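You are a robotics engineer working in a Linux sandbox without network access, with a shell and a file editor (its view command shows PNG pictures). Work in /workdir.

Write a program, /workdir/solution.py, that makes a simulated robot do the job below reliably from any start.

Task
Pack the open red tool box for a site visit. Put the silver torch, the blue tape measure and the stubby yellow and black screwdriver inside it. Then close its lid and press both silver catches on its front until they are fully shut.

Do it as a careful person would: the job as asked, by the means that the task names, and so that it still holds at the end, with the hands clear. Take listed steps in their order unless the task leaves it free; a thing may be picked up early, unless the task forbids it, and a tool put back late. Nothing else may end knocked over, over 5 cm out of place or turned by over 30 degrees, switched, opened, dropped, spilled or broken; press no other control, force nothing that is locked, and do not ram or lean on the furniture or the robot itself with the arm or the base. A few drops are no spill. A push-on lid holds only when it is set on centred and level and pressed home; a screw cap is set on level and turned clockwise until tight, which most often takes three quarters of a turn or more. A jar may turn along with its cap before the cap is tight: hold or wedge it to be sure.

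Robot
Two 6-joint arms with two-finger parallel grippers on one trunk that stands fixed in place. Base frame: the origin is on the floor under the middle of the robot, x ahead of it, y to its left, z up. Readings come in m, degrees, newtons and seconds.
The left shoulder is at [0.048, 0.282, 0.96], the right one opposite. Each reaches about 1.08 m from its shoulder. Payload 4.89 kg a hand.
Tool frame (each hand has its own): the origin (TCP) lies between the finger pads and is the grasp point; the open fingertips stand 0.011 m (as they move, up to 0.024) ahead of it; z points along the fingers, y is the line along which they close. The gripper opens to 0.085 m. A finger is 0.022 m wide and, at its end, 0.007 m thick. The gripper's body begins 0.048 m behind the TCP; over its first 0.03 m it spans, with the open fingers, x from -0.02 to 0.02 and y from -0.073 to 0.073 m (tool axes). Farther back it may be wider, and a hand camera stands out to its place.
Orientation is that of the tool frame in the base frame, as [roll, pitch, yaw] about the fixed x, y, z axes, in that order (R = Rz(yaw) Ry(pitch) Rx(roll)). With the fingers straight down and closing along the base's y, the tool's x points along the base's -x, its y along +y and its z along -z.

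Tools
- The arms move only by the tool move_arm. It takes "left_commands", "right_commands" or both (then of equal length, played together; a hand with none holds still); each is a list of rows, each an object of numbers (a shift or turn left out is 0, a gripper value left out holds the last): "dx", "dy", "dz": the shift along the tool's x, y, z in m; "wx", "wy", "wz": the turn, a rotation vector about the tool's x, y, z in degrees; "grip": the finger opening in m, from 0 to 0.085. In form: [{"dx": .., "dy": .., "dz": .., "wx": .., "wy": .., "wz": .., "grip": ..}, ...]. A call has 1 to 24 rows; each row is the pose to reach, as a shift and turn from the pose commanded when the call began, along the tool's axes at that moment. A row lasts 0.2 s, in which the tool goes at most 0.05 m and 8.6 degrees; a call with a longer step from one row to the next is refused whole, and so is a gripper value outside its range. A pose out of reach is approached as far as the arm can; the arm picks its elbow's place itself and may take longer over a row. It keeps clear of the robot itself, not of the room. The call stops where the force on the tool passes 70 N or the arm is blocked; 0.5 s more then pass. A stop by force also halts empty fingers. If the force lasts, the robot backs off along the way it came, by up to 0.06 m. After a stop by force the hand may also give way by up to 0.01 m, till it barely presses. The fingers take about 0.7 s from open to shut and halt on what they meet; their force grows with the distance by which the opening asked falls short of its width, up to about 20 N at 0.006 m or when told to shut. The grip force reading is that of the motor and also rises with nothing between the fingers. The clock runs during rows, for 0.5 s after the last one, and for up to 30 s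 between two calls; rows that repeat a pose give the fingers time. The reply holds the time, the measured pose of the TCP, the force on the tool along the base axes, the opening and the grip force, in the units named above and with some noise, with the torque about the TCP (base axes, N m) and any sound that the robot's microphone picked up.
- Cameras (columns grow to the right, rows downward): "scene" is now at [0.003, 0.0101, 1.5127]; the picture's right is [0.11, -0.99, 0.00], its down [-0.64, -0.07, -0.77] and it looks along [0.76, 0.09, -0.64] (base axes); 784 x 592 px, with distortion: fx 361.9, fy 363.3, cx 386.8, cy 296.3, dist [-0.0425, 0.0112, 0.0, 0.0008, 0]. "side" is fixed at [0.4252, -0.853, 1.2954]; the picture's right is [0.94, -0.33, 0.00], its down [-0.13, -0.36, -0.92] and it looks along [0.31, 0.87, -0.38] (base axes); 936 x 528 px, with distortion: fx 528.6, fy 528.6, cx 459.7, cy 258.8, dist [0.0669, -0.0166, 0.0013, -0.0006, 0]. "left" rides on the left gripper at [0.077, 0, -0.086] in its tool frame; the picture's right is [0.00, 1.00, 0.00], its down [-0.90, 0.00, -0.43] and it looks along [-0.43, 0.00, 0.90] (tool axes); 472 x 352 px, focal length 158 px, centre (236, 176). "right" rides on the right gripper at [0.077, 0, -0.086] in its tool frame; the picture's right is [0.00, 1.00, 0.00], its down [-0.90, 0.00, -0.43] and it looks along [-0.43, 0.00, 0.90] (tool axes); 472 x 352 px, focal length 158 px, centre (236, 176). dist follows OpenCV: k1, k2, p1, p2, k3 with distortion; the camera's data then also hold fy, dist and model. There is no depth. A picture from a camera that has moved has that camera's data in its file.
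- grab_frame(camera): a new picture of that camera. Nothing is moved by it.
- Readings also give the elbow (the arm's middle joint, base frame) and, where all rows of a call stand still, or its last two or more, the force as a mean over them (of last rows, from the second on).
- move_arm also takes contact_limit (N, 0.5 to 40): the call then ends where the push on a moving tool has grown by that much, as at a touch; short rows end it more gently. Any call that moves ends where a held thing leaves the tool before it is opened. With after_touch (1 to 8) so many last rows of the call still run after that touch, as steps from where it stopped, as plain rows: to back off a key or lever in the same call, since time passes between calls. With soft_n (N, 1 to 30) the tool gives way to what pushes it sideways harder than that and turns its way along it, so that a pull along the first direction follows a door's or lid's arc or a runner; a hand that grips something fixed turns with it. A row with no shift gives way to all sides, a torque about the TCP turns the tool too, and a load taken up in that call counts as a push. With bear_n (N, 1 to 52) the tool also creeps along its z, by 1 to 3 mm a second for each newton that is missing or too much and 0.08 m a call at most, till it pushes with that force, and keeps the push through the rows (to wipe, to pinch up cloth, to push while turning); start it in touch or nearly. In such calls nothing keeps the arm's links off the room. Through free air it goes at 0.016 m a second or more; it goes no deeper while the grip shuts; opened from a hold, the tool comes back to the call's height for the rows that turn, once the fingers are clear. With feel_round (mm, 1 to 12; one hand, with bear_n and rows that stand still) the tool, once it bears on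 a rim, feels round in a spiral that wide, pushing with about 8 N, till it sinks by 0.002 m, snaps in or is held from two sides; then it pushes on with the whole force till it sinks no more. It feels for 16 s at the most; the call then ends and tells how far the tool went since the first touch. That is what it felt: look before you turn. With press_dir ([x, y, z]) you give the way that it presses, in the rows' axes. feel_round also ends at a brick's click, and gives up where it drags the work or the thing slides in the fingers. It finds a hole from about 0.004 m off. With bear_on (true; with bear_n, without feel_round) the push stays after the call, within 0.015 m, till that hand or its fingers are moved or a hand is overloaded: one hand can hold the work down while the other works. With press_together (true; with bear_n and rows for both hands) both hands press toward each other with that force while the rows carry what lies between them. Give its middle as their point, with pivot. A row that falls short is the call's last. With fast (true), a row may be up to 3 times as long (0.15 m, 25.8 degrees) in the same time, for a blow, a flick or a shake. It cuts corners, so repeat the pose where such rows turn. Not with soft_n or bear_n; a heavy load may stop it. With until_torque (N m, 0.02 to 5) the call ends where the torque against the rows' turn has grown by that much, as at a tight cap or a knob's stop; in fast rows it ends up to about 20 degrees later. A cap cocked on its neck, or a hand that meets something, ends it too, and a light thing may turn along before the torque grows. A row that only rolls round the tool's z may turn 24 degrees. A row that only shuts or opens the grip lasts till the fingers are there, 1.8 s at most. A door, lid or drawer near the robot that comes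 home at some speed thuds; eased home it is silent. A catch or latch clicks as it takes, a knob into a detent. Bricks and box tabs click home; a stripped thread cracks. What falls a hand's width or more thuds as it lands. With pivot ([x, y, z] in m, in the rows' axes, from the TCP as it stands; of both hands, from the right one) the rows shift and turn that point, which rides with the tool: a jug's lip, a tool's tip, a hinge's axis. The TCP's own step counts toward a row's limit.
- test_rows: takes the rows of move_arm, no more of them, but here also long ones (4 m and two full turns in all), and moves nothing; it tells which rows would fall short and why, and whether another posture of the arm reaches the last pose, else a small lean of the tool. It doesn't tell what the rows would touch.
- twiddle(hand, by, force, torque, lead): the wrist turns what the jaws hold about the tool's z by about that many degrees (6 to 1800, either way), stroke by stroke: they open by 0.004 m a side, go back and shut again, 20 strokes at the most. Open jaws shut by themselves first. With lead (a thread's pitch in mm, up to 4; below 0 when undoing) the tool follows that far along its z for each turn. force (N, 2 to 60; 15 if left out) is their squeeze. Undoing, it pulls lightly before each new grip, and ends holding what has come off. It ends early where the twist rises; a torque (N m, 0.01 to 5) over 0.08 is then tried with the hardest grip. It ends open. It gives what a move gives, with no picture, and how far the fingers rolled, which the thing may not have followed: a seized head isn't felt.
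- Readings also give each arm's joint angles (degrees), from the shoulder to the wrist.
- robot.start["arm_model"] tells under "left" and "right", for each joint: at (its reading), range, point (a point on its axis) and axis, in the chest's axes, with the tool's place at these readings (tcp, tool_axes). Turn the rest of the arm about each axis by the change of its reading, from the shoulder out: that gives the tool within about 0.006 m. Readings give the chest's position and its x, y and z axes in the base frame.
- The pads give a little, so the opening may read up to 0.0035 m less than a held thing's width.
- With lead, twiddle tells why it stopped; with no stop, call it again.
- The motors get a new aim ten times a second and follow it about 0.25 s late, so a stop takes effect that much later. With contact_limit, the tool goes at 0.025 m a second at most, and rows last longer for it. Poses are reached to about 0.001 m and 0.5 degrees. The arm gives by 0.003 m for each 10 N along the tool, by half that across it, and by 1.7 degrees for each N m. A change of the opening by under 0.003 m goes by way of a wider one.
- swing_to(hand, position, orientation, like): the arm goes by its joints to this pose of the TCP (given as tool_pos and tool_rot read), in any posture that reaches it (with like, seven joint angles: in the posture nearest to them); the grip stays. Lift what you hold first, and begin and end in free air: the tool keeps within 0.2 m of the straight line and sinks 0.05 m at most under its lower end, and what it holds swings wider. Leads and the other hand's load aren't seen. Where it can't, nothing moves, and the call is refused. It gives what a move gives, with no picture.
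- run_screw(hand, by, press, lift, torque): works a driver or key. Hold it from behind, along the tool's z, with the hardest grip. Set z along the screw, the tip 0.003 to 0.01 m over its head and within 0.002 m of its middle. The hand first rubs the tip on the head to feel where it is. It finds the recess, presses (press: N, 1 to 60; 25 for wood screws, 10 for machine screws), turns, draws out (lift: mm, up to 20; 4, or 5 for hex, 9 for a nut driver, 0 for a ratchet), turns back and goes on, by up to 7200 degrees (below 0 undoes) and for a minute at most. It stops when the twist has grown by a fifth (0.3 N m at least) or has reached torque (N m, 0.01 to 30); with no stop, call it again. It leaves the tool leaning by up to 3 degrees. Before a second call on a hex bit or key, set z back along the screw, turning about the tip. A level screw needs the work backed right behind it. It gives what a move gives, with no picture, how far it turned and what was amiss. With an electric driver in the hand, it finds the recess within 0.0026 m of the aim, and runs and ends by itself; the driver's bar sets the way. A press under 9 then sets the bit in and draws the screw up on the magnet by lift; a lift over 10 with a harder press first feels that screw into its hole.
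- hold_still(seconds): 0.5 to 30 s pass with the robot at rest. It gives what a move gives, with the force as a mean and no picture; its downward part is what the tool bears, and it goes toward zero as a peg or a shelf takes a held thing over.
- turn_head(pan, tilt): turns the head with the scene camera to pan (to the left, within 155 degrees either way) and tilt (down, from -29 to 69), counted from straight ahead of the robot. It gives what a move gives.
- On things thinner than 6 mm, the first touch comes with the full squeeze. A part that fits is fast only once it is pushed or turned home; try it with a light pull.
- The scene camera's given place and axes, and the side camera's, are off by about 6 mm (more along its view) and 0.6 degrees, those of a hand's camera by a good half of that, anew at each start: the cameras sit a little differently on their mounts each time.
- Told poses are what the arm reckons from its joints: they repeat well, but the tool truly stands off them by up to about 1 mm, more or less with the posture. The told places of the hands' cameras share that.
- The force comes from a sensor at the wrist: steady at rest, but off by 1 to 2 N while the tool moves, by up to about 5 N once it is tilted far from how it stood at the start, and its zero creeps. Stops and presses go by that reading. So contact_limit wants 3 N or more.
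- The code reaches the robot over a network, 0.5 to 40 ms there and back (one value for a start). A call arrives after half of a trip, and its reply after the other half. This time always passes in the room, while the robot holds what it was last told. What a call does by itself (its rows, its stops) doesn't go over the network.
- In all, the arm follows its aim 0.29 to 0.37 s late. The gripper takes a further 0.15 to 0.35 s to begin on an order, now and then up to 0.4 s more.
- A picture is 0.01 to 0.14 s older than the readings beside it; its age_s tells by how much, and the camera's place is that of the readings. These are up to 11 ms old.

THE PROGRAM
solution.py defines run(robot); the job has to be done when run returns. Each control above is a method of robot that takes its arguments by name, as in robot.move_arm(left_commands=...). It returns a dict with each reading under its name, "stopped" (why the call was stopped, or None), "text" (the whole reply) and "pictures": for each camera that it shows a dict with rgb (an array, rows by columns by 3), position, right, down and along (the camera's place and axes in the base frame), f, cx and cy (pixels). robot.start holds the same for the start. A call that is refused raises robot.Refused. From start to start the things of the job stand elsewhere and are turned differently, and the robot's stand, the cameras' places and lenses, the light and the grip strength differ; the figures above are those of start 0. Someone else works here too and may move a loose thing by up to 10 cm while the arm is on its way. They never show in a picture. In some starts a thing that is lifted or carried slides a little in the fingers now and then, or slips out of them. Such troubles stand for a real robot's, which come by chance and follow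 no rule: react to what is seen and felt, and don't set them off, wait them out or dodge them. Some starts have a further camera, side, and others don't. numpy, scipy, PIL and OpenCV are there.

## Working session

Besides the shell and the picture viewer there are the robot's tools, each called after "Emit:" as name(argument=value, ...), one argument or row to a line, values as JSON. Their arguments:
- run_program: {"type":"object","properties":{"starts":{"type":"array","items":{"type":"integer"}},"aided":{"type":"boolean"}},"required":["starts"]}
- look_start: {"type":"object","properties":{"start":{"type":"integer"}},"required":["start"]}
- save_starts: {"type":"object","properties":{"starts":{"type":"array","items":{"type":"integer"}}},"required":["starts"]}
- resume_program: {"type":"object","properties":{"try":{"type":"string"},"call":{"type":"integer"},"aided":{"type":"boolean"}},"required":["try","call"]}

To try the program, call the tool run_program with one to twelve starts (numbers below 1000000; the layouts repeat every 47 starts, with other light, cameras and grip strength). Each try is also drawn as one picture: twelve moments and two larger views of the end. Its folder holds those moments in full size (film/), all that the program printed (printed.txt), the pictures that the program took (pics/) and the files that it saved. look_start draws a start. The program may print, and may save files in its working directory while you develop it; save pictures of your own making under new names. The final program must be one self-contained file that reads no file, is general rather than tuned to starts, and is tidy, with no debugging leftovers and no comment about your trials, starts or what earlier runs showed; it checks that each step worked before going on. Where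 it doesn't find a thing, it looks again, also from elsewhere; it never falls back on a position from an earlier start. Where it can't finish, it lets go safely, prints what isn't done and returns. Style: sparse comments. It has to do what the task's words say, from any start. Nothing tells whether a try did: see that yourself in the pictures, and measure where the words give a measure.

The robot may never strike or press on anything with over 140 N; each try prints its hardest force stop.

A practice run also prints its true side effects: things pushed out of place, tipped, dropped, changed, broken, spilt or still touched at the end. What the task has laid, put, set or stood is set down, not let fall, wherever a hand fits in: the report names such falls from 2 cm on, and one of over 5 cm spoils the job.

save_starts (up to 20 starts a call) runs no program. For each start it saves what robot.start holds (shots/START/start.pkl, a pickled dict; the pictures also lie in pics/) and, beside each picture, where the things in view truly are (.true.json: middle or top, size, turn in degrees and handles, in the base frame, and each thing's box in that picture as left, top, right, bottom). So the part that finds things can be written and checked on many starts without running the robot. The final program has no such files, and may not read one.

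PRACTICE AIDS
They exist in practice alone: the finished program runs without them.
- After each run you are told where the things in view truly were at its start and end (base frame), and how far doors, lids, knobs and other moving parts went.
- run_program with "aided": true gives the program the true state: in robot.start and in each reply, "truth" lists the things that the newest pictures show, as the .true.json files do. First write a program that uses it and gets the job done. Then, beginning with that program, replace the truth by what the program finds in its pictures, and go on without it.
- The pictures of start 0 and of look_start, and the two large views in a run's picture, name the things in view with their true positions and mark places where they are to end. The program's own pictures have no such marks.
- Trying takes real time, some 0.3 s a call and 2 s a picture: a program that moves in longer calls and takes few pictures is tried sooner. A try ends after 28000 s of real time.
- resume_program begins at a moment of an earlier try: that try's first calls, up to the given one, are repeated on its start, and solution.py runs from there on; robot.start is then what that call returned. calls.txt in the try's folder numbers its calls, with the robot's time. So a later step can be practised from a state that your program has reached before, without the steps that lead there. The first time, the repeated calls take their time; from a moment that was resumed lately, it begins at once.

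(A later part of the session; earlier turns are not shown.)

```bash
cd /workdir && cat src/d_arm.py src/e_plans.py
```

```text
# ---------------------------------------------------------------- the arms

HAND_CAMERA = np.array([0.077, 0, -0.086])
NO_BALLS = np.zeros((0, 4))
RELEASE = 0.016


def fingertip(gap):
    """How far the fingertips stand ahead of the TCP."""
    return np.sqrt(0.057 ** 2 - (gap / 2 - 0.006) ** 2) - 0.033


def hand_balls(gap, pads=True):
    """Rows of x, y, z, radius in the tool frame that enclose the gripper and its camera."""
    tip, y = fingertip(gap), gap / 2
    knuckle = -0.054 - 0.34 * gap
    side = [(0, y + 0.016, tip - 0.05, 0.017), (0, y / 2 + 0.04, (tip - 0.05 + knuckle) / 2, 0.014),
            (0, 0.058, knuckle, 0.014), (0, y / 2 + 0.01, -0.054, 0.021)]
    if pads:
        side += [(x, y + 0.006, tip - z, 0.008) for x in (-0.005, 0.005) for z in (0.007, 0.018, 0.029)]
    body = [(0, 0, -0.078, 0.028), (0.083, 0, -0.097, 0.021), (0.055, 0, -0.112, 0.014), (-0.044, 0, -0.098, 0.027)]
    body += [(0, 0, z, 0.043) for z in (-0.115, -0.145, -0.175, -0.205, -0.235, -0.262)]
    return np.vstack([side, np.multiply(side, (1, -1, 1, 1)), body])


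class Room:
    """What the arm has to keep clear of: blocks, and all that lies under the clutter's points."""

    def __init__(self, blocks, clutter=()):
        self.blocks, self.clutter = blocks, clutter
        columns = (np.reshape(clutter, (-1, 1, 3)) - np.outer(np.arange(0, 0.2, 0.02), UP)).reshape(-1, 3)
        self.columns = cKDTree(columns[columns[:, 2] > BENCH]) if len(clutter) else None

    def distance(self, points):
        least = functools.reduce(np.minimum, (block.distance(points) for block in self.blocks), np.ones(points.shape[:-1]))
        if self.columns is not None:
            low = points[..., 2] < self.columns.maxes[2] + 0.08
            least[low] = np.minimum(least[low], self.columns.query(points[low], distance_upper_bound=0.08)[0])
        return least


def cheapest(cost, low, high, rng, count=600):
    """Random search between the bounds, narrowing in on the best rows. Gives the cost and the row."""
    low, high = np.array(low, float), np.array(high, float)
    rows = rng.uniform(low, high, (count, len(low)))
    costs = cost(rows)
    for keep, spread in ((40, 0.15), (25, 0.1), (15, 0.07), (8, 0.05), (4, 0.03), (2, 0.015)):
        best = np.argsort(costs)[:keep]
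        fresh = rows[rng.choice(best, count // 3)]
        fresh = np.clip(fresh + rng.normal(0, spread, fresh.shape) * (high - low), low, high)
        rows, costs = np.vstack([rows[best], fresh]), np.concatenate([costs[best], cost(fresh)])
    return costs.min(), rows[np.argmin(costs)]


def shortest_path(costs, free):
    """Node numbers from 0 to 1, or None. Only the edges that come into question are tested."""
    free = functools.cache(free)
    for _ in range(250):
        onward, path = dijkstra(costs, indices=1, return_predecessors=True)[1], [0]
        if onward[0] < 0:
            return None
        while path[-1] != 1:
            path.append(onward[path[-1]])
        blocked = [(a, b) for a, b in zip(path, path[1:]) if not free(a, b)]
        if not blocked:
            return path
        for a, b in blocked:
            costs[a, b] = costs[b, a] = np.inf
    return None


def tighten(path, free):
    """Drops the corners of a path, or draws them in, as far as it stays free."""
    for pull in (0.5, 0.3, 0.15):
        for i in range(len(path) - 2, 0, -1):
            before, corner, after = path[i - 1:i + 2]
            corner = corner + pull * ((before + after) / 2 - corner)
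            if free(before, after):
                del path[i]
            elif free(before, corner) and free(corner, after):
                path[i] = corner
    return path


class Arm:
    """A posture is heading, shoulder, elbow, and the tool's pitch, sway and spin, in degrees."""
    UPPER, FORE, OFFSET, WRIST, HAND = 0.425, 0.392, 0.134, 0.1, 0.242
    BARRED = 100

    def __init__(self, robot, side):
        self.robot, self.side, self.reply = robot, side, robot.start
        self.base = np.add(robot.start["chest position"], robot.start["arm_model"][side]["point"][0])
        self.inward = -1 if side == "left" else 1
        self.heard = ""
        self.load = NO_BALLS
        self.rest = np.array([-20.0 * self.inward, -5, 90, 0, 0, 0])

    def reading(self, name):
        return self.reply[f"{self.side}_{name}"]

    @property
    def gap(self):
        return self.reading("finger_gap")

    @property
    def holding(self):
        return len(self.load) > 0 and self.gap > 0.004

    @property
    def pose(self):
        axes = Rotation.from_euler("xyz", self.reading("tool_rot"), degrees=True).as_matrix()
        return np.array(self.reading("tool_pos")), axes

    @property
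    def posture(self):
        return self.solve(*self.pose)[0]

    def hand(self):
        return np.vstack([hand_balls(self.gap), self.load])

    def body(self):
        """Balls in the base frame that cover the arm and its load as they stand."""
        tcp, axes, points = self.links(self.posture)
        hand = self.hand()
        hand[:, :3] = tcp + hand[:, :3] @ axes.T
        upper = np.linspace(self.base, self.reading("elbow"), 10)
        upper += self.inward * self.OFFSET * turn(UP, self.posture[0])[:, 1]
        upper = np.vstack([upper, np.linspace(upper[-1], self.reading("elbow"), 4)])
        return np.vstack([hand, np.insert(points, 3, 0.05, axis=1), np.insert(upper, 3, 0.07, axis=1)])

    def solve(self, tcp, axes):
        """The postures for these poses, and how many degrees each keeps from the joints' ends."""
        x, y, z = np.moveaxis(tcp - self.HAND * axes[..., 2] - self.base, -1, 0)
        radius = np.maximum(np.hypot(x, y), self.OFFSET)
        heading = np.degrees(np.arctan2(y, x) - self.inward * np.arcsin(self.OFFSET / radius))
        m = turn(UP, -heading) @ axes
        pitch = np.degrees(np.arctan2(-m[..., 0, 2], -m[..., 2, 2]))
        sway = np.degrees(np.arcsin(np.clip(m[..., 1, 2], -1, 1)))
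        spin = np.degrees(np.arctan2(m[..., 1, 0], m[..., 1, 1]))
        out = np.sqrt(radius ** 2 - self.OFFSET ** 2) - self.WRIST * cos(pitch)
        rise = z + self.WRIST * sin(pitch)
        bend = (out ** 2 + rise ** 2 - self.UPPER ** 2 - self.FORE ** 2) / (2 * self.UPPER * self.FORE)
        elbow = np.degrees(np.arccos(np.clip(bend, -1, 1)))
        lift = np.arctan2(self.FORE * sin(elbow), self.UPPER + self.FORE * cos(elbow))
        shoulder = np.degrees(np.arctan2(out, rise) - lift)
        slack = np.min([elbow - 14 - 150 * np.maximum(bend - 1, 0), 140 - elbow, 74 - np.abs(sway),
                        169 - np.abs(spin), 105 - shoulder], axis=0)
        return np.stack([heading, shoulder, elbow, pitch, sway, spin], -1), slack

    def links(self, postures):
        """The tool's poses at these postures, and points along the forearm and wrist."""
        heading, shoulder, elbow, pitch, sway, spin = np.moveaxis(postures, -1, 0)
        plane = turn(UP, heading)
        start = self.base + self.UPPER * (plane @ turn(LEFT, shoulder))[..., 2]
        end = start + self.FORE * (plane @ turn(LEFT, shoulder + elbow))[..., 2]
        across = self.inward * self.OFFSET * plane[..., 1]
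        pitched = plane @ turn(LEFT, pitch)
        onward = self.WRIST * pitched[..., 0]
        axes = pitched @ turn(AHEAD, sway) @ FINGERS_DOWN @ turn(UP, spin)
        points = [start + (end - start) * k for k in np.linspace(0.15, 1, 12)]
        points += [end + across * k for k in (-0.13, 0.3, 0.55, 0.8)] + [end + across + onward * k for k in (-0.2, 0.1, 0.4, 0.7)]
        return end + across + onward + self.HAND * axes[..., 2], axes, np.stack(points, -2)

    def clearances(self, postures, balls, room, floor):
        tcp, axes, points = self.links(postures)
        points = np.concatenate([points, tcp[..., None, :] + balls[..., :3] @ np.swapaxes(axes, -1, -2)], -2)
        radii = np.full(points.shape[:-1], 0.043)
        radii[..., -balls.shape[-2]:] = balls[..., 3]
        return np.minimum(room.distance(points), points[..., 2] - floor) - radii

    def strain(self, tcp, axes, balls, room, want=0.025, need=0.005):
        """A cost for each row of poses that grows near the joints' ends and near the room; BARRED or more if unfit."""
        postures, slack = self.solve(tcp, axes)
        clear = self.clearances(postures, balls, room, BENCH - want).min(1)
        slack = slack.min(1)
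        crowding = (np.maximum(want - clear, 0) / 0.01) ** 2
        unfit = (slack < 0) | (clear.min(1) < need) | (np.abs(np.diff(postures, axis=1)).max((1, 2)) > 90)
        return crowding.max(1) + 0.2 * crowding.sum(1) + np.maximum(14 - slack, 0) / 7 + self.BARRED * unfit

    def route(self, start, goal, balls, room, rng, nearest=0.35):
        """Postures that lead clear of the room from start to goal, with the tool's x beyond nearest if it may be."""
        nearest = min(nearest, *self.links(np.array([start, goal]))[0][:, 0]) - 0.005

        def length(a, b):
            return np.linalg.norm((a - b) * (1, 1, 0.6, 0.5, 0.5, 0.25), axis=-1)

        def clear(postures):
            return self.clearances(postures, balls, room, BENCH + 0.02).min(-1)
        ends = [(start, clear(start)), (goal, clear(goal))]

        def allowed(postures, margin):
            ease = np.min([c - 0.003 + 0.001 * length(postures, end) for end, c in ends], axis=0)
            return (clear(postures) > np.minimum(margin, ease)) & (self.links(postures)[0][:, 0] > nearest)

        def free(a, b, margin):
            return allowed(np.linspace(a, b, int(length(a, b)) + 3), margin).all()

        for margin in (0.035, 0.025, 0.012):
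            if free(start, goal, margin):
                return [start, goal]
            scatter = rng.uniform(0, 1, (1200, 1))
            via = start + (goal - start) * np.clip(rng.uniform(-0.2, 1.2, scatter.shape), 0, 1)
            tcp, axes, _ = self.links(via + scatter * rng.normal(0, (0.1, 0.1, 0.1, 22, 22, 50), via.shape))
            tcp += scatter * rng.normal(0, 0.1, tcp.shape) + rng.uniform(0, 0.42, scatter.shape) * UP
            via, slack = self.solve(tcp, axes)
            handy = (tcp[:, 0] < 0.95) & (tcp[:, 2] < 1.3) & (np.abs(tcp[:, 1] - self.base[1] / 2) < 0.55)
            nodes = np.vstack([start, goal, via[(slack > 0) & handy & allowed(via, margin + 0.005)][:300]])
            path = shortest_path(length(nodes[:, None], nodes) ** 1.5, lambda a, b: free(nodes[a], nodes[b], margin))
            if path:
                return tighten(list(nodes[path]), lambda a, b: free(a, b, margin))
            nearest -= 0.04
        raise Trouble(f"no clear way for the {self.side} arm")

    def send(self, rows, **options):
        self.reply = self.robot.move_arm(**{f"{self.side}_commands": rows}, **options)
        self.heard += str(self.reply.get("heard", ""))
        return not self.reply["stopped"]

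    def steps(self, poses, step):
        path = [self.pose]
        for tcp, axes in poses:
            here, facing = path[-1]
            twist = Rotation.from_matrix(facing.T @ axes).as_rotvec()
            count = max(1, math.ceil(np.linalg.norm(tcp - here) / step), math.ceil(np.linalg.norm(twist) / 0.145))
            path += [(here + (tcp - here) * k, facing @ Rotation.from_rotvec(twist * k).as_matrix())
                     for k in np.arange(1, count + 1) / count]
        return path

    def follow(self, poses, step=0.04, settle=0, **options):
        """Leads the tool through the poses. False if it was stopped on the way."""
        path = self.steps(poses, step)
        path += [path[-1]] * settle
        for i in range(0, len(path) - 1, 24):
            here, facing = path[i]
            shifts = [(*(tcp - here) @ facing, *Rotation.from_matrix(facing.T @ axes).as_rotvec(degrees=True))
                      for tcp, axes in path[i + 1:i + 25]]
            rows = [dict(zip(("dx", "dy", "dz", "wx", "wy", "wz"), map(float, shift))) for shift in shifts]
            if not self.send(rows, **options):
                return False
        return True

    def venture(self, poses, step=0.04, **options):
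        """Like follow, but goes back the way it came if it is stopped short of the end."""
        path = self.steps(poses, step)
        if self.follow(poses, step, **options) or np.linalg.norm(self.pose[0] - poses[-1][0]) < 0.004:
            return True
        reached = np.argmin([np.linalg.norm(tcp - self.pose[0]) for tcp, _ in path])
        self.follow(path[reached::-1])
        return False

    def go(self, tcp, axes, **options):
        return self.follow([(tcp, axes)], **options)

    def travel(self, postures, step=0.04):
        poses = []
        for a, b in zip(postures, postures[1:]):
            tcp, axes, _ = self.links(np.linspace(a, b, 21))
            twist = Rotation.from_matrix(np.swapaxes(axes[:-1], 1, 2) @ axes[1:]).magnitude()
            count = math.ceil(20 * max(np.linalg.norm(np.diff(tcp, axis=0), axis=1).max() / step, twist.max() / 0.14))
            poses += zip(*self.links(np.linspace(a, b, max(count, 1) + 1)[1:])[:2])
        if not self.follow(poses, step=0.048, settle=1) or np.linalg.norm(self.pose[0] - poses[-1][0]) > 0.012:
            raise Trouble(f"the {self.side} arm did not arrive ({self.reply['stopped']})")

    def grip(self, gap):
        self.send([{"grip": float(min(gap, 0.085))}] * 3)

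    def release(self):
        self.grip(self.gap + RELEASE)
        self.load = NO_BALLS


# ---------------------------------------------------------------- planning the hand's poses

def vantage(rows, target):
    """Three poses a little apart from which the hand's camera sees the target."""
    lean_x, lean_y, spin, distance = rows.T
    sight = turn(AHEAD, lean_x) @ turn(LEFT, lean_y) @ turn(UP, spin) @ FINGERS_DOWN
    axes = (sight @ turn(LEFT, 13))[:, None]
    eye = target - distance[:, None] * sight[..., 2]
    return eye[:, None] + apply(axes, np.array([(-0.03, 0, 0), (0.015, 0.032, 0), (0.015, -0.032, 0)]) - HAND_CAMERA), axes


def plan_vantage(arm, room, target, rng, distance=0.34):
    spin_now = arm.posture[5]

    def cost(rows):
        tcp, axes = vantage(rows, target)
        eye = tcp[:, :1] + apply(axes, HAND_CAMERA)
        sight = eye + (target - eye) * np.linspace(0, 0.7, 12)[:, None]
        hidden = np.maximum(0.05 - room.distance(sight).min(1), 0) / 0.01
        turned = (arm.solve(tcp, axes)[0][:, 0, 5] - spin_now) / 120
        return (arm.strain(tcp, axes, hand_balls(0.085), room, 0.04, 0.02) + hidden + turned ** 2
                + (rows[:, 0] ** 2 + rows[:, 1] ** 2) / 400 + (rows[:, 3] - distance) / 0.05)
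    value, row = cheapest(cost, (-40, -40, -180, distance), (40, 40, 180, distance + 0.12), rng, 300)
    tcp, axes = vantage(row[None], target)
    return value + np.linalg.norm(target - arm.base) / 0.1, [(p, axes[0, 0]) for p in tcp[0]]


Transfer = namedtuple("Transfer", "gap load above grasp over place placed")
# Where a thing may be set down: within half of origin along axes, at cost(spots, yaws), coming from depth above.
Site = namedtuple("Site", "origin axes half depth cost")


def tilted(yaw, roll, pitch):
    return turn(UP, yaw) @ turn(AHEAD, roll) @ turn(LEFT, pitch) @ FINGERS_DOWN


def site_in_box(box, shape):
    """The torch belongs in the middle and each small thing at one end, so that the hand has room for all."""
    lane = {TAPE.name: -0.13, TORCH.name: 0, DRIVER.name: 0.13}[shape.name] * math.copysign(1, box.axes[1, 1])
    return Site(box.origin + box.SHEET * UP, box.axes, (0.05, 0.16), 0.165,
                lambda spots, yaws: np.log1p(((box.to_local(spots)[:, 1] - lane) / 0.03) ** 2) * 2)


def site_on_bench(taker, shape, room, bare):
    """Bare bench from which the other arm can take the thing."""
    hand, balls = hand_balls(shape.width + 0.026), np.array(shape.balls)

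    def cost(spots, yaws):
        tcp = (spots + turn(UP, yaws) @ shape.hold)[:, None] + np.outer((0.01, 0.1, 0.25), UP)
        taking = np.min([taker.strain(tcp, tilted(yaws + flip, 0, 0)[:, None], hand, room, 0.04, 0.015)
                         for flip in (0, 180)], axis=0)
        around = (bare(spots[:, None] + apply(turn(UP, yaws)[:, None], balls[:, :3])) - balls[:, 3]).min(1)
        return taking + (np.maximum(0.05 - around, 0) / 0.015) ** 2 + taker.BARRED * (around < 0.012)
    return Site(np.array([0.72, 0, BENCH]), np.eye(3), (0.2, 0.4), 0.1, cost)


def plan_transfer(arm, thing, site, room, rng, play):
    """Chooses the grasp together with the place, so that the thing is set down about level."""
    shape = thing.shape
    gap, release = min(shape.width + play, 0.085), shape.width + RELEASE
    balls = np.array(shape.balls)

    def lay_out(rows, flip):
        pitch, roll, x, y, yaw, place_roll, skew, lean, shift = rows.T
        hold = shape.hold + np.outer(np.maximum(shift, 0), np.subtract(shape.spare, shape.hold))
        axes = tilted(thing.yaw + flip, roll, pitch)
        down = np.abs(axes[:, 2])
        lowest = np.max([down @ (0.011, g / 2 + 0.007, fingertip(g)) for g in (gap, shape.width)], axis=0)
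        ahead = np.maximum((lowest + 0.004 - hold[:, 2]) / down[:, 2], 0.004)[:, None]
        grasp = thing.spot + hold @ turn(UP, thing.yaw).T - ahead * axes[..., 2]
        in_hand = np.swapaxes(turn(UP, flip) @ tilted(0, 0, pitch), 1, 2)
        load = np.tile(balls, (len(rows), 1, 1))
        load[..., :3] = apply(in_hand[:, None], balls[:, :3] - hold[:, None]) + (ahead * UP)[:, None]
        place_axes = tilted(yaw + flip, place_roll, pitch + skew)
        spot = site.origin + np.column_stack([x, y]) @ site.axes[:, :2].T
        place = spot + apply(turn(UP, yaw), hold) - ahead * place_axes[..., 2]
        rise = UP - lean[:, None] * place_axes[..., 2] * (1, 1, 0)
        return ahead[:, 0], Transfer(gap, load, grasp - 0.085 * axes[..., 2], (grasp, axes),
                                     place + site.depth * rise, (place, place_axes), (spot, yaw))

    def cost(rows, flip):
        ahead, plan = lay_out(rows, flip)
        total = ((rows[:, [0, 1, 5, 6]] / (30, 12, 15, 7)) ** 2).sum(1) + 8 * np.maximum(rows[:, 8], 0)
        for (tcp, axes), top, count, opening in ((plan.grasp, plan.above, 3, gap), (plan.place, plan.over, 6, release)):
            load = np.repeat(plan.load[:, None], count, axis=1)
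            if top is plan.above:
                load[..., 3] -= np.array([[0.04], [0.012], [0]])  # It may lie against something to begin with.
            hand = np.concatenate([np.tile(hand_balls(opening), (len(rows), count, 1, 1)), load], 2)
            total += arm.strain(np.linspace(tcp, top, count, axis=1), axes[:, None], hand, room)
        return total + site.cost(*plan.placed) + arm.BARRED * (ahead > fingertip(shape.width) - 0.005)

    span = np.array([50, shape.roll, *site.half, 200, shape.roll, 12])
    low, high = (*-span, -0.5, -1), (*span, 1.5, 1)
    value, row, flip = min(((*cheapest(lambda rows: cost(rows, flip), low, high, rng, 900), flip) for flip in (0, 180)),
                           key=lambda found: found[0])
    plan = lay_out(row[None], flip)[1]
    (grasp, axes), (place, place_axes), (spot, yaw) = ([v[0] for v in pair] for pair in (plan.grasp, plan.place, plan.placed))
    return value, Transfer(gap, plan.load[0], (plan.above[0], axes), (grasp, axes), (plan.over[0], place_axes),
                           (place, place_axes), Thing(shape, spot, yaw))


def lid_poses(rows, angles, box, flip):
    """Poses that keep the lid's tab between the open fingers, resting on the lower one, and the play left.

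    The tool's slope against the lid grows on the way down, so that at last only the tab is borne
    and no finger lies between lid and rim.
    """
    first_slope, first_side, last_side, gap = rows.T[..., None]
    done = np.clip((box.LID_OPEN - angles) / (box.LID_OPEN - 12), 0, 1)
    slope, side = first_slope + (40 - first_slope) * done, first_side + (last_side - first_side) * done
    back, across, upward = np.moveaxis(turn(UP, side) @ turn(LEFT, -slope), -1, 0)
    axes = frame(-back, flip * upward)
    (edge, _, tab_under), (tab_end, tab_side, tab_top) = box.TAB
    half = gap[..., None] / 2 * upward
    deeper = 0.014 * np.clip((38 - np.abs(slope)) / 15, 0, 1)
    tips = np.stack([edge + 0.005 - deeper + 0.011 * np.abs(sin(side)) - np.abs(half[..., 0]),
                     0.012 * sin(side) + np.sign(slope) * half[..., 1], np.zeros(side.shape)], -1)
    pad = grid(np.linspace(0, 0.036, 13), (-0.011, 0, 0.011)) @ np.stack([back, across], -2)

    def room_left(sign, slab, tab):
        x, y, z = np.moveaxis((tips + sign * half)[..., None, :] + pad, -1, 0)
        face = np.where(x < edge, slab, np.where((x < tab_end) & (np.abs(y) < tab_side), tab, -sign))
        return (sign * (z - face)).min(-1)
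    under, above = room_left(-1, box.SLAB[0][2], tab_under), room_left(1, box.SLAB[1][2], tab_top)
    tcp = tips + under[..., None] * UP + fingertip(gap)[..., None] * back
    hinge, lid_axes = box.lid_frame(angles)
    return hinge + apply(lid_axes, tcp), lid_axes @ axes, under + above


LidPlan = namedtuple("LidPlan", "gap ready swing land leave")


def plan_lid(arm, box, room, rng):
    """The room is given without the lid."""
    lid_room = Room(box.lid_solids())
    outward, _, behind = box.lid_frame(box.lid)[1].T

    def path(rows, angles, flip):
        tcp, axes, play = lid_poses(rows, angles, box, flip)
        tcp[:, 0] -= play[:, :1] / 2 * behind
        ready = tcp[:, :1] + 0.045 * outward
        leave = tcp[:, -1:] + 0.03 * box.axes[:, 0] - 0.05 * axes[:, -1:, :, 2]
        return np.concatenate([ready, tcp, leave], 1), axes[:, [0, *range(len(angles)), -1]], play

    def cost(rows, flip):
        angles = np.linspace(box.lid, 0, 9)
        tcp, axes, play = path(rows, angles, flip)
        hand = hand_balls(0.07, pads=False)
        hinge, lid_axes = box.lid_frame(angles)
        unturn = box.lid_frame(box.lid)[1] @ np.swapaxes(lid_axes, 1, 2)
        points = (tcp[:, 1:-1, None] - hinge + hand[:, :3] @ np.swapaxes(axes[:, 1:-1], -1, -2))
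        clear = (lid_room.distance(hinge + apply(unturn[:, None], points)) - hand[:, 3]).min((1, 2))
        least = play.min(1)
        return (arm.strain(tcp, axes, hand, room, 0.015, 0.003) + (((rows[:, :3] - (10, 0, 0)) / (35, 45, 60)) ** 2).sum(1)
                + ((least - 0.016) / 0.006) ** 2 + (np.maximum(0.008 - clear, 0) / 0.004) ** 2
                + arm.BARRED * ((least < 0.006) | (clear < 0)))

    value, row, flip = min(((*cheapest(lambda rows: cost(rows, flip), (-55, -65, -95, 0.045), (40, 65, 95, 0.078), rng, 300),
                             flip) for flip in (1, -1)), key=lambda found: found[0])
    landing = np.arange(6, -1.3, -0.4)
    swing = np.concatenate([np.arange(box.lid, 60, -2.0), np.arange(min(box.lid, 60), 7, -3.0)])
    tcp, axes, _ = path(row[None], np.concatenate([swing, landing]), flip)
    poses = list(zip(tcp[0], axes[0]))
    return value, LidPlan(row[3], poses[0], poses[1:1 + len(swing)], poses[1 + len(swing):-1], poses[-1])


CatchPlan = namedtuple("CatchPlan", "ready pinch lift back press leave")
CATCH_GAP = 0.056


def plan_catch(arm, box, catch, room, rng, best_tilt):
    """The fingers pinch the hanging lever and raise it, then shut and press its thumb tab home."""
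    lever = box.on_catch(catch, np.linspace(box.CATCH_OPEN, 30, 5), box.LEVER_END)
    tab = box.on_catch(catch, np.array([30, 15, 0]), box.THUMB_TAB)
    tab = np.vstack([tab[0] + 0.014 * AHEAD, tab, tab[-1] - 0.009 * AHEAD, tab[-1] + 0.02 * AHEAD])

    def path(rows, flip):
        tilt, roll = rows.T
        outward, _, upward = np.moveaxis(turn(LEFT, tilt) @ turn(AHEAD, roll), -1, 0)[:, :, None]
        axes = frame(-upward, flip * LEFT)
        pinch = lever + (0.011 - 0.016 * np.abs(sin(roll)))[:, None, None] * upward
        press = tab + 0.011 * outward + 0.013 * upward
        points = np.concatenate([pinch[:, :1] + 0.07 * upward, pinch, press, press[:, -1:] + 0.06 * upward], 1)
        return box.to_world(points), box.axes @ axes

    def cost(rows, flip):
        return (arm.strain(*path(rows, flip), hand_balls(CATCH_GAP), room, 0.012, 0)
                + (((rows - (best_tilt, 0)) / (25, 10)) ** 2).sum(1))

    value, row, flip = min(((*cheapest(lambda rows: cost(rows, flip), (-20, -22), (55, 22), rng, 90), flip)
                            for flip in (1, -1)), key=lambda found: found[0])
    tcp, axes = path(row[None], flip)
    poses = [(p, axes[0, 0]) for p in tcp[0]]
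    return value, CatchPlan(poses[0], poses[1], poses[2:6], poses[6], poses[7:11], poses[11:])
```

```bash
cd /workdir && cat src/f_job.py
```

```text
# ---------------------------------------------------------------- the job

class Job:
    def __init__(self, robot):
        self.robot = robot
        self.arms = [Arm(robot, "left"), Arm(robot, "right")]
        self.mounts = Mounts()
        self.rng = np.random.default_rng(0)
        self.box = None
        self.edge = None
        self.things = {}
        self.clutter = np.zeros((0, 3))
        self.doubtful_blocks = []
        self.packed = set()
        self.shut_catches = set()

    def other(self, arm):
        return self.arms[arm is self.arms[0]]

    def not_done(self):
        left = [f"pack the {name}" for name in SHAPES if name not in self.packed]
        left += ["close the lid"] * (self.box is None or self.box.lid > 0)
        return left + [f"shut catch {i + 1}" for i, y in enumerate(ToolBox.CATCHES) if y not in self.shut_catches]

    # Moving about

    def thing_blocks(self, without=()):
        return [block for name, thing in self.things.items() if name not in without for block in thing.blocks()]

    def room(self, arm, without=(), **parts):
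        idle = self.other(arm)
        blocks = [Block(*idle.links(idle.rest)[:2], (-0.08, -0.08, -0.32), (0.11, 0.08, 0.025))]
        blocks += self.thing_blocks(without) + self.doubtful_blocks + (self.box.solids(**parts) if self.box else [])
        return Room(blocks, self.clutter)

    def move(self, arm, posture):
        arm.travel(arm.route(arm.posture, posture, arm.hand(), self.room(arm), self.rng))

    def park(self, arm):
        if np.abs(arm.posture - arm.rest).max() > 3:
            self.move(arm, arm.rest)

    def reach(self, arm, pose):
        self.park(self.other(arm))
        self.move(arm, arm.solve(*pose)[0])

    def best_plan(self, what, planner):
        (cost, plan), arm = min(((planner(arm), arm) for arm in self.arms), key=lambda option: option[0][0])
        if cost >= Arm.BARRED:
            raise Trouble(f"found no safe way to {what}")
        return arm, plan

    # Looking

    def view(self, camera):
        picture = self.robot.grab_frame(camera=camera)["pictures"][camera]
        return View(camera, picture, self.mounts, np.vstack([arm.body() for arm in self.arms]))

    def sights(self, views):
        return [Colours(view, self.box) for view in views]

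    def wide_views(self):
        for arm in self.arms:
            self.park(arm)
        return [self.view(camera) for camera in CAMERAS]

    def close_views(self, target):
        arm, poses = self.best_plan("look there", lambda arm: plan_vantage(arm, self.room(arm), target, self.rng))
        self.reach(arm, poses[0])
        if arm.gap < 0.08:
            arm.grip(0.085)
        views = [self.view(arm.side)]
        for pose in poses[1:]:
            arm.go(*pose, settle=1)
            views.append(self.view(arm.side))
        return views

    def find_box(self, views):
        """Brings the box's pose up to date. True if it has moved."""
        before = self.box
        lid, facing = (before.lid, before.pose[2]) if before else (ToolBox.LID_OPEN, 0)
        value, box = search_box(views, lid, facing)
        if value < 0.4 or (before and red_match(views)(before) > value - 0.1):
            box = before
        if box is None:
            raise Trouble("the tool box is not in sight")
        self.box = fit_box(views, box, self.mounts) or box
        return before is None or np.abs((self.box.pose - before.pose) / (0.006, 0.006, 2)).max() > 1

    def check_box(self, arm):
        if self.find_box([self.view("scene"), self.view(arm.side)]):
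            raise Trouble("the tool box has moved")

    def look_at(self, target):
        """Takes in what lies round the target from close by. Gives the names of the things seen there."""
        views = self.close_views(target)
        self.find_box(views + [self.view("scene")])
        sights, raised, seen = self.sights(views), raised_points(views), set()
        for name in SHAPES if self.box.lid else ():
            found = [thing for value, thing in find_things(sights, name, target[:2] - 0.2, target[:2] + 0.2)
                     if value > SURE and (self.box.holds(thing.spot) or thing.stands_out(raised))]
            if found and (name not in self.packed or self.box.holds(found[0].spot)):
                self.things[name] = found[0]
                seen.add(name)
        elsewhere = np.linalg.norm(self.clutter[:, :2] - target[:2], axis=1) > 0.1
        points = np.vstack([self.clutter[elsewhere], raised])
        points = points[Room(self.box.red_parts() + self.box.solids() + self.thing_blocks()).distance(points) > 0.02]
        points = np.unique(points, axis=0)
        self.clutter = points[cKDTree(points).query_ball_point(points, 0.02, return_length=True) >= 12]
        return seen

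    def survey(self, attempt=0):
        """Notes the likeliest place of each thing not yet known, and gives all likely spots."""
        if attempt:
            self.robot.turn_head(pan=(0, 30, -30)[attempt % 3], tilt=45)
        views = self.wide_views()
        self.find_box(views)
        self.edge = self.edge or bench_edge(views[0])
        sights, spots = self.sights(views), {}
        for name in SHAPES.keys() - self.packed:
            found = [fit for some in (sights, sights[:1]) for fit in find_things(some, name, (self.edge, -0.7), (1, 0.7))]
            spots[name] = [thing.spot for value, thing in found if value > SURE / 2]
            if found and found[0][0] > SURE:
                self.things.setdefault(name, found[0][1])
        return spots

    def leads(self, name):
        if name in self.things:
            yield self.things.pop(name).spot
        spots = self.survey()[name]
        self.things.pop(name, None)
        yield from spots
        yield self.box.origin
        for x, y in grid((self.edge + 0.1, self.edge + 0.33), (0, 0.28, -0.28, 0.55, -0.55)):
            yield np.array([x, y, BENCH])

    def seek(self, name):
        tried = []
        for spot in self.leads(name):
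            if any(np.linalg.norm(spot - other) < 0.08 for other in tried[1:]):
                continue
            tried.append(spot)
            try:
                if name in self.look_at(spot):
                    if np.linalg.norm(self.things[name].spot - spot) < 0.06 or name in self.look_at(self.things[name].spot):
                        return self.things[name]
                    del self.things[name]
            except Trouble as trouble:
                print(trouble)
        raise Trouble(f"the {name} is nowhere to be seen")

    # Packing

    def transfer_options(self, thing, play, without):
        """Into the box if that is easy; else also to a spot on the bench for the other arm."""
        site = site_in_box(self.box, thing.shape)
        rooms = {arm: self.room(arm, without) for arm in self.arms}
        nearer, farther = sorted(self.arms, key=lambda arm: np.linalg.norm(arm.base - thing.spot))
        for arm in (nearer, farther):
            cost, plan = plan_transfer(arm, thing, site, rooms[arm], self.rng, play)
            yield cost, arm, plan
            if cost < 7:
                return
        bare = bare_bench(self.sights(self.wide_views()), self.edge)
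        halfway = site_on_bench(farther, thing.shape, rooms[farther], bare)
        first, plan = plan_transfer(nearer, thing, halfway, rooms[nearer], self.rng, play)
        second, _ = plan_transfer(farther, plan.placed, site, rooms[farther], self.rng, play)
        yield first + second + 5, nearer, plan

    def choose_transfer(self, thing, bold):
        """If bold, the fingers may brush against the other things that are still to be packed."""
        name = thing.shape.name
        for play, without in [(0.028, [name]), (0.016, [name])] + [(0.016, SHAPES.keys() - self.packed)] * bold:
            cost, arm, plan = min(self.transfer_options(thing, play, without), key=lambda option: option[0])
            if cost < Arm.BARRED:
                return arm, plan
        raise Trouble(f"found no safe way to move the {name}")

    def glance(self, arm, thing, spread):
        """The thing as the hand's camera shows it now, near where it was, or None."""
        spot = thing.spot[:2]
        found = find_things(self.sights([self.view(arm.side)]), thing.shape.name, spot - spread, spot + spread)
        return found[0][1] if found and found[0][0] > 0.75 * SURE else None

    def pick_up(self, arm, thing, plan, bold):
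        name = thing.shape.name
        arm.grip(plan.gap)
        self.reach(arm, plan.above)
        now = self.glance(arm, thing, 0.03)
        shift = (now.hold() - thing.hold()) @ turn(UP, thing.yaw) if now else np.ones(3)
        if not bold and (abs(shift[0]) > 0.02 or abs(shift[1]) > 0.009 or abs(sin(now.yaw - thing.yaw)) > 0.3):
            raise Trouble(f"the {name} has moved")
        if not arm.venture([plan.grasp], step=0.005, contact_limit=6):
            raise Trouble(f"the fingers met something above the {name}")
        arm.grip(0)
        if abs(arm.gap - thing.shape.width) > 0.008:
            arm.grip(plan.gap)
            arm.go(*plan.above)
            raise Trouble(f"the grip missed the {name}")
        arm.load = plan.load

    def set_down(self, arm, over, place):
        tcp, axes = place
        rise = (over[0] - tcp) / (over[0] - tcp)[2]
        if arm.holding and arm.go(tcp + 0.025 * rise, axes, step=0.01, contact_limit=7):
            arm.go(tcp - 0.01 * rise, axes, step=0.0025, contact_limit=5)
        if arm.holding and 0.008 < arm.pose[0][2] - tcp[2] < 0.06:
            arm.go(tcp, axes, step=0.0025, contact_limit=8)
        if not arm.holding or arm.pose[0][2] - tcp[2] > 0.035:
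            arm.go(*over, step=0.02)
            raise Trouble("the load met something on its way down" if arm.holding else "the load slipped out")
        arm.release()
        arm.go(*over, step=0.03, settle=1)

    def let_go(self, arm):
        """Lowers what the hand still holds till it rests on something, and opens."""
        tcp, axes = arm.pose
        if arm.holding:
            arm.go(tcp + (BENCH + 0.015 - tcp[2]) * UP, axes, step=0.005, contact_limit=5)
            arm.release()
            arm.go(tcp, axes)
        arm.load = NO_BALLS

    def transfer(self, thing, bold):
        name = thing.shape.name
        arm, plan = self.choose_transfer(thing, bold)

        def way(start, goal):
            balls = np.vstack([hand_balls(thing.shape.width), plan.load])
            return arm.route(arm.solve(*start)[0], arm.solve(*goal)[0], balls, self.room(arm, [name]), self.rng, self.edge + 0.06)
        outward = way(plan.above, plan.over)
        self.pick_up(arm, thing, plan, bold)
        try:
            if not arm.go(*plan.above, step=0.02) or not arm.holding:
                raise Trouble("the load slipped out")
            arm.travel(outward, 0.03)
            self.check_box(arm)
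            self.set_down(arm, plan.over, plan.place)
        except Trouble:
            arm.grip(0)
            if arm.holding:
                arm.travel(way(arm.pose, plan.above), 0.03)
                self.set_down(arm, plan.above, plan.grasp)
            raise
        finally:
            self.let_go(arm)
            self.things[name] = thing._replace(spot=np.append(arm.pose[0][:2], BENCH))
        self.things[name] = self.glance(arm, plan.placed, 0.06) or plan.placed

    def pack(self):
        setbacks = dict.fromkeys(SHAPES, 0)
        while len(self.packed) < len(SHAPES):
            name = min((name for name in SHAPES if name not in self.packed), key=lambda name: setbacks[name] // 2)
            if setbacks[name] >= 8:
                raise Trouble(f"gave up on the {name}")
            try:
                thing = self.seek(name)
                if not self.box.holds(thing.spot):
                    self.transfer(thing, bold=setbacks[name] >= 3)
                if self.box.holds(self.things[name].spot):
                    self.packed.add(name)
                setbacks[name] += 0.4
            except Trouble as trouble:
                print(trouble)
                setbacks[name] += 1 if name in self.things else 4

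    def check_contents(self):
        """Strikes from the packed things those that are not seen in the box."""
        seen = self.look_at(self.box.origin)
        for name in SHAPES:
            if name not in seen:
                seen |= self.look_at(self.things[name].spot)
        self.packed = seen

    # Closing

    def close_lid(self, attempt):
        if attempt:
            self.look_at(self.box.origin)
        arm, plan = self.best_plan("close the lid", lambda arm: plan_lid(arm, self.box, self.room(arm, lid=False), self.rng))
        arm.grip(plan.gap + 0.02)
        self.reach(arm, plan.ready)
        self.check_box(arm)
        if not arm.venture(plan.swing[:1], step=0.005, contact_limit=5):
            raise Trouble("the fingers met the lid")
        arm.grip(plan.gap)
        if not arm.venture(plan.swing[1:]):
            arm.go(*plan.ready)
            raise Trouble("the lid did not swing freely")
        arm.follow(plan.land, contact_limit=6)
        arm.go(*plan.leave, step=0.01)
        shut = ToolBox(self.box.pose, 0)
        self.doubtful_blocks = shut.lid_solids()
        self.box = max((shut, self.box), key=red_match(self.wide_views()))
        self.doubtful_blocks = []
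        if self.box.lid:
            raise Trouble("the lid is still open")

    def shut_catch(self, y, attempt):
        self.look_at(self.box.to_world((0.17, y, 0.03)))
        tilt = (20, 40, 0, 20)[attempt]
        arm, plan = self.best_plan(
            "shut a catch", lambda arm: plan_catch(arm, self.box, y, self.room(arm, skip_catch=y), self.rng, tilt))
        arm.grip(CATCH_GAP)
        self.reach(arm, plan.ready)
        self.check_box(arm)
        arm.heard = ""
        if not arm.venture([plan.pinch], step=0.005, contact_limit=5):
            raise Trouble("the fingers met something above the catch")
        arm.grip(0.031)
        arm.grip(arm.gap - 0.0005)
        arm.follow(plan.lift, step=0.003)
        arm.grip(CATCH_GAP)
        arm.go(*plan.back, step=0.02)
        arm.grip(0)
        arm.follow(plan.press, step=0.0018, contact_limit=4 + attempt)
        arm.follow(plan.leave, step=0.02)
        if "click" not in arm.heard:
            raise Trouble("the catch did not click")
        self.shut_catches.add(y)

    def persist(self, step, *arguments):
        for attempt in range(4):
            try:
                step(*arguments, attempt)
                return True
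            except Trouble as trouble:
                print(trouble)
        return False

    def do(self):
        if not self.persist(self.survey):
            return
        self.pack()
        self.check_contents()
        self.pack()
        if self.persist(self.close_lid):
            for y in ToolBox.CATCHES:
                self.persist(self.shut_catch, y)


def run(robot):
    job = Job(robot)
    for step in (job.do, *(functools.partial(job.park, arm) for arm in job.arms)):
        try:
            step()
        except (Trouble, robot.Refused) as trouble:
            print(trouble)
    print("Not done: " + ", ".join(job.not_done()) if job.not_done() else "Done.")
```

```bash
cd /workdir && cat src/z_dev.py src/z_catch.py; ls runs/010_start24 runs/010_start24/pics; cat runs/010_start24/printed.txt | head; cut -c1-260 runs/010_start24/log.txt | head -70
```

```text
import pickle as _pk, time as _tm
TRUTH={}; _PICS=[]; _F=open('log.txt','w'); _T0=_tm.time()
np.set_printoptions(precision=1,suppress=True,linewidth=200)
def _log(*a): print(f'{_tm.time()-_T0:.0f}',*a,file=_F,flush=True)
def _upd(r):
    for t in r.get('truth') or []: TRUTH[t['name']]=t
def _true_box():
    T=TRUTH
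    a=np.array(T['left tool box catch']['pivot']);b=np.array(T['right tool box catch']['pivot']);h=np.array(T['tool box lid']['pivot'])
    f=(a+b)/2-h; l=b-a; yaw=np.degrees(np.angle(complex(*f[:2])+complex(*l[:2])*-1j))
    c=(a+b)/2*0.103/0.212+h*0.109/0.212
    return np.array([c[0],c[1],yaw])
def _view(self,camera):
    import sys
    r=self.robot.grab_frame(camera=camera); _upd(r)
    who=[]; f=sys._getframe(1)
    while f: who.append(f.f_code.co_name); f=f.f_back
    B=np.vstack([arm.body() for arm in self.arms])
    _PICS.append(dict(cam=camera,balls=B,edge=self.edge,who=who[:6],truth=dict(TRUTH),gaps=[a.gap for a in self.arms],mounts=self.mounts.error.copy(),box=self.box and (self.box.pose,self.box.lid),
        things={k:(t.shape.height,t.spot,t.yaw) for k,t in self.things.items()},clutter=self.clutter.astype(np.float16)))
    if 'close_views' in who: _PICS[-1]['target']=_TG[0]
    _pk.dump(_PICS,open('meta.pkl','wb'))
    return View(camera,r['pictures'][camera],self.mounts,B)
Job.view=_view
def _wrap(owner,name,after=None,before=None):
    f=getattr(owner,name) if owner else globals()[name]
    def g(*a,**k):
        if before: before(*a,**k)
        r=f(*a,**k)
        if after: after(r,*a,**k)
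        return r
    if owner: setattr(owner,name,g)
    else: globals()[name]=g
def _sent(r,arm,rows,**k):
    _upd(arm.reply); T=TRUTH
    st=[T[n].get('now') for n in ('tool box lid','left tool box catch','right tool box catch') if n in T]
    _log('  mv',arm.side[0],len(rows),k.get('contact_limit',''),rows[0].get('grip',''),'t',round(arm.reply['clock']),np.round(arm.pose[0]*1e3),'gap',round(arm.gap*1e3,1),arm.reading('grasp_force'),'F',arm.reading('ft_force'),st,arm.reply.get('heard',''),(arm.reply['stopped'] or '')[:75])
_wrap(Arm,'send',_sent)
def _boxed(r,job,views,*a):
    p=job.box.pose
    if TRUTH: t=_true_box(); e=np.r_[(p-t)[:2]*1e3,(p[2]-t[2]+180)%360-180]
    else: e=''
    _log('box',[v.name[0] for v in views],p*(1e3,1e3,1),job.box.lid,'err',e,'moved',r,'pic',len(_PICS))
_wrap(Job,'find_box',_boxed)
for _n in ('plan_transfer','plan_lid','plan_catch','plan_vantage'):
    _wrap(None,_n,lambda r,arm,*a,_n=_n,**k:_log(_n,arm.side,round(r[0],1)))
_wrap(Arm,'route',lambda r,*a,**k:_log('route',len(r),r[-1]))
for _n in ('seek','close_lid','shut_catch'):
    _wrap(Job,_n,None,lambda job,*a,_n=_n:_log('==',_n,*a))
def _found(r,views,name,*a,**k):
    t=TRUTH.get({'screwdriver':'stubby screwdriver'}.get(name,name))
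    _log('find',name,[v.view.name[0] for v in views],'pic',len(_PICS),[(round(float(s),2),th.shape.height,np.round(th.spot[:2]*1e3).tolist(),round(float(th.yaw))) for s,th in r[:2]],t and (t['centre'],t['yaw'],t.get('tilt')))
_wrap(None,'find_things',_found)
_ti=Trouble.__init__
def _tr(self,*a): _ti(self,*a); _log('TROUBLE',*a)
Trouble.__init__=_tr
_TG=[0]
_wrap(Job,'look_at',lambda r,job,t:_log('seen',r,'clutter',len(job.clutter)),lambda job,t:(_TG.__setitem__(0,t),_log('look',t*1e3)))
_wrap(Job,'do',None,lambda job:_upd(job.robot.start))

def _do(job):
    job.wide_views(); job.box=ToolBox(_true_box(),0); job.find_box(job.wide_views())
    for y in ToolBox.CATCHES:
        try: job.shut_catch(y,0)
        except Trouble as t: print(t)
Job.do=_do
runs/010_start24:
calls.txt
film
film.png
log.txt
meta.pkl
pics
printed.txt
solution.py

runs/010_start24/pics:
114_scene.json
114_scene.png
115_left.json
115_left.png
116_right.json
116_right.png
117_scene.json
117_scene.png
118_left.json
118_left.png
119_right.json
119_right.png
122_left.json
122_left.png
124_left.json
124_left.png
126_left.json
126_left.png
127_scene.json
127_scene.png
130_scene.json
130_scene.png
131_left.json
131_left.png
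146_right.json
146_right.png
148_right.json
148_right.png
150_right.json
150_right.png
151_scene.json
151_scene.png
154_scene.json
154_scene.png
155_right.json
155_right.png
the catch did not click
the catch did not click
Not done: pack the torch, pack the tape measure, pack the screwdriver, shut catch 1, shut catch 2
134 box ['s', 'l', 'r'] [767.5 104.1   0.1] 0 err [0.5 1.1 0.1] moved False pic 6
134 == shut_catch 0.12 0
134 look [937.3 224.3 740. ]
134 plan_vantage left 13.1
134 plan_vantage right 16.9
134 route 2 [ 19.8  61.   38.9  13.3 -42.1 -56.2]
136   mv l 14   t 190 [926. 420. 902.] gap 60.0 0.1 F [0.2, 1.1, -0.1] [-0.0, 70.0, 70.0]  
137   mv l 3  0.085 t 191 [926. 420. 903.] gap 84.7 0.1 F [0.1, 0.9, -0.5] [-0.0, 70.0, 70.0]  
138   mv l 3   t 193 [886. 388. 925.] gap 84.7 0.0 F [0.4, 1.1, -1.1] [-0.0, 70.0, 70.0]  
140   mv l 3   t 194 [950. 383. 937.] gap 84.7 0.1 F [0.1, 1.2, -0.7] [-0.0, 70.0, 70.0]  
141 box ['l', 'l', 'l', 's'] [765.6 103.1  -0.1] 0 err [-1.4  0.1 -0.1] moved False pic 10
143 seen set() clutter 3445
144 plan_catch left 0.9
144 plan_catch right 142.7
148   mv l 3  0.056 t 199 [950. 382. 936.] gap 55.9 0.0 F [-0.1, 1.1, -0.7] [-0.0, 70.0, 70.0]  
148 route 3 [-3.9 58.4 38.  -3.4 -0.8 -3.8]
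150   mv l 13   t 202 [914. 225. 904.] gap 55.9 0.1 F [0.1, 0.3, -0.5] [-0.0, 70.0, 70.0]  
152 box ['s', 'l'] [767.6 102.4  -0. ] 0 err [ 0.6 -0.6 -0. ] moved False pic 12
155   mv l 15 5  t 206 [918. 224. 834.] gap 55.9 0.0 F [0.1, 0.1, -0.4] [-0.0, 70.0, 70.0]  
157   mv l 3  0.031 t 208 [918. 224. 834.] gap 33.8 9.0 F [-0.1, 3.0, -0.4] [-0.0, 70.0, 70.0]  
159   mv l 3  0.033299999999999996 t 210 [918. 224. 834.] gap 34.6 1.7 F [-0.1, 2.6, -0.3] [-0.0, 70.0, 70.0]  
162   mv l 12   t 213 [900. 224. 859.] gap 34.6 0.8 F [0.8, 2.9, -1.1] [-0.0, 70.0, 39.4]  
164   mv l 3  0.056 t 215 [900. 222. 859.] gap 56.2 0.1 F [0.2, 0.3, -0.5] [-0.0, 70.0, 39.3]  
165   mv l 3   t 216 [945. 224. 854.] gap 56.2 0.1 F [-0.4, 0.4, -0.5] [-0.0, 70.0, 39.3]  
166   mv l 3  0.0 t 218 [945. 224. 855.] gap 0.0 22.5 F [0.0, 0.2, -0.8] [-0.0, 70.0, 39.3]  
168   mv l 24 4  t 220 [939. 223. 855.] gap 0.0 22.2 F [0.0, 0.2, -0.7] [-0.0, 70.0, 37.2]  stopped in row 6 (left hand): the force on the tool changed by as much as w
169   mv l 5   t 222 [926. 224. 933.] gap 0.0 22.0 F [0.0, 0.1, -0.4] [-0.0, 70.0, 23.2]  
169 TROUBLE the catch did not click
169 == shut_catch -0.12 0
169 look [937.5 -17.7 740. ]
169 plan_vantage left 14.3
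169 plan_vantage right 13.9
169 route 2 [20. -5. 90.  0.  0.  0.]
172   mv l 17   t 226 [ 531.  450. 1175.] gap 0.0 22.1 F [0.2, 0.1, -0.3] [-0.0, 70.0, 23.2]  
172 route 2 [-5.6 60.6 42.4  1.7 42.7 73.7]
175   mv r 16   t 230 [ 932. -207.  900.] gap 48.3 0.0 F [1.8, -1.8, 1.2] [-0.0, 70.0, 23.2]  
177   mv r 3  0.085 t 232 [ 932. -207.  900.] gap 85.1 0.2 F [1.3, -1.4, 0.8] [-0.0, 70.0, 23.2]  
178   mv r 3   t 233 [ 955. -170.  934.] gap 85.1 0.0 F [1.7, -1.6, 0.9] [-0.0, 70.0, 23.2]  
180   mv r 3   t 235 [ 892. -178.  925.] gap 85.1 0.0 F [1.4, -2.2, 1.0] [-0.0, 70.0, 23.2]  
182 box ['r', 'r', 'r', 's'] [766.2 101.8   0.3] 0 err [-0.8 -0.7  0.2] moved False pic 16
184 seen set() clutter 5817
184 plan_catch left 3.9
185 plan_catch right 2.9
188   mv r 3  0.056 t 240 [ 892. -178.  925.] gap 56.2 0.0 F [1.3, -1.8, 1.4] [-0.0, 70.0, 23.2]  
188 route 3 [ 16.9  58.3  44.4 -18.4   0.1  15.8]
190   mv r 14   t 244 [896. -24. 898.] gap 56.2 0.0 F [1.4, -1.1, 0.7] [-0.0, 70.0, 23.2]  
193 box ['s', 'r'] [767.5 102.1   0.2] 0 err [ 0.5 -0.4  0.1] moved False pic 18
195   mv r 14 5  t 247 [917. -18. 832.] gap 56.2 0.1 F [0.9, -0.3, 1.1] [-0.0, 70.0, 23.2]  
198   mv r 3  0.031 t 250 [917. -18. 833.] gap 35.3 13.8 F [1.5, 0.0, 3.4] [-0.0, 70.0, 23.2]  
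200   mv r 3  0.0348 t 252 [917. -18. 832.] gap 35.3 0.5 F [1.3, -0.1, 1.0] [-0.0, 69.5, 23.3]  
203   mv r 12   t 255 [899. -18. 857.] gap 35.3 0.1 F [0.5, -1.2, 0.5] [-0.0, 48.5, 23.3]  
205   mv r 3  0.056 t 257 [899. -18. 857.] gap 56.2 0.1 F [0.6, -0.6, 0.7] [-0.0, 48.5, 23.3]  
207   mv r 3   t 258 [942. -19. 857.] gap 56.2 0.1 F [1.2, -0.5, 0.4] [-0.0, 48.5, 23.3]  
209   mv r 3  0.0 t 260 [942. -19. 857.] gap 0.0 23.2 F [0.6, -0.8, 0.6] [-0.0, 48.5, 23.3]  
211   mv r 24 4  t 262 [932. -18. 858.] gap 0.0 23.3 F [1.1, -0.6, 1.7] [-0.0, 48.4, 23.3]  stopped in row 9 (right hand): the force on the tool changed by as much as 
213   mv r 4   t 264 [908. -24. 932.] gap 0.0 23.5 F [1.2, -0.8, 0.9] [-0.0, 48.4, 23.3]  
213 TROUBLE the catch did not click
213 route 2 [-20.  -5.  90.   0.   0.   0.]
217   mv r 21   t 269 [ 530. -448. 1175.] gap 0.0 23.9 F [0.7, -0.2, 1.0] [-0.0, 48.4, 23.3]  
```

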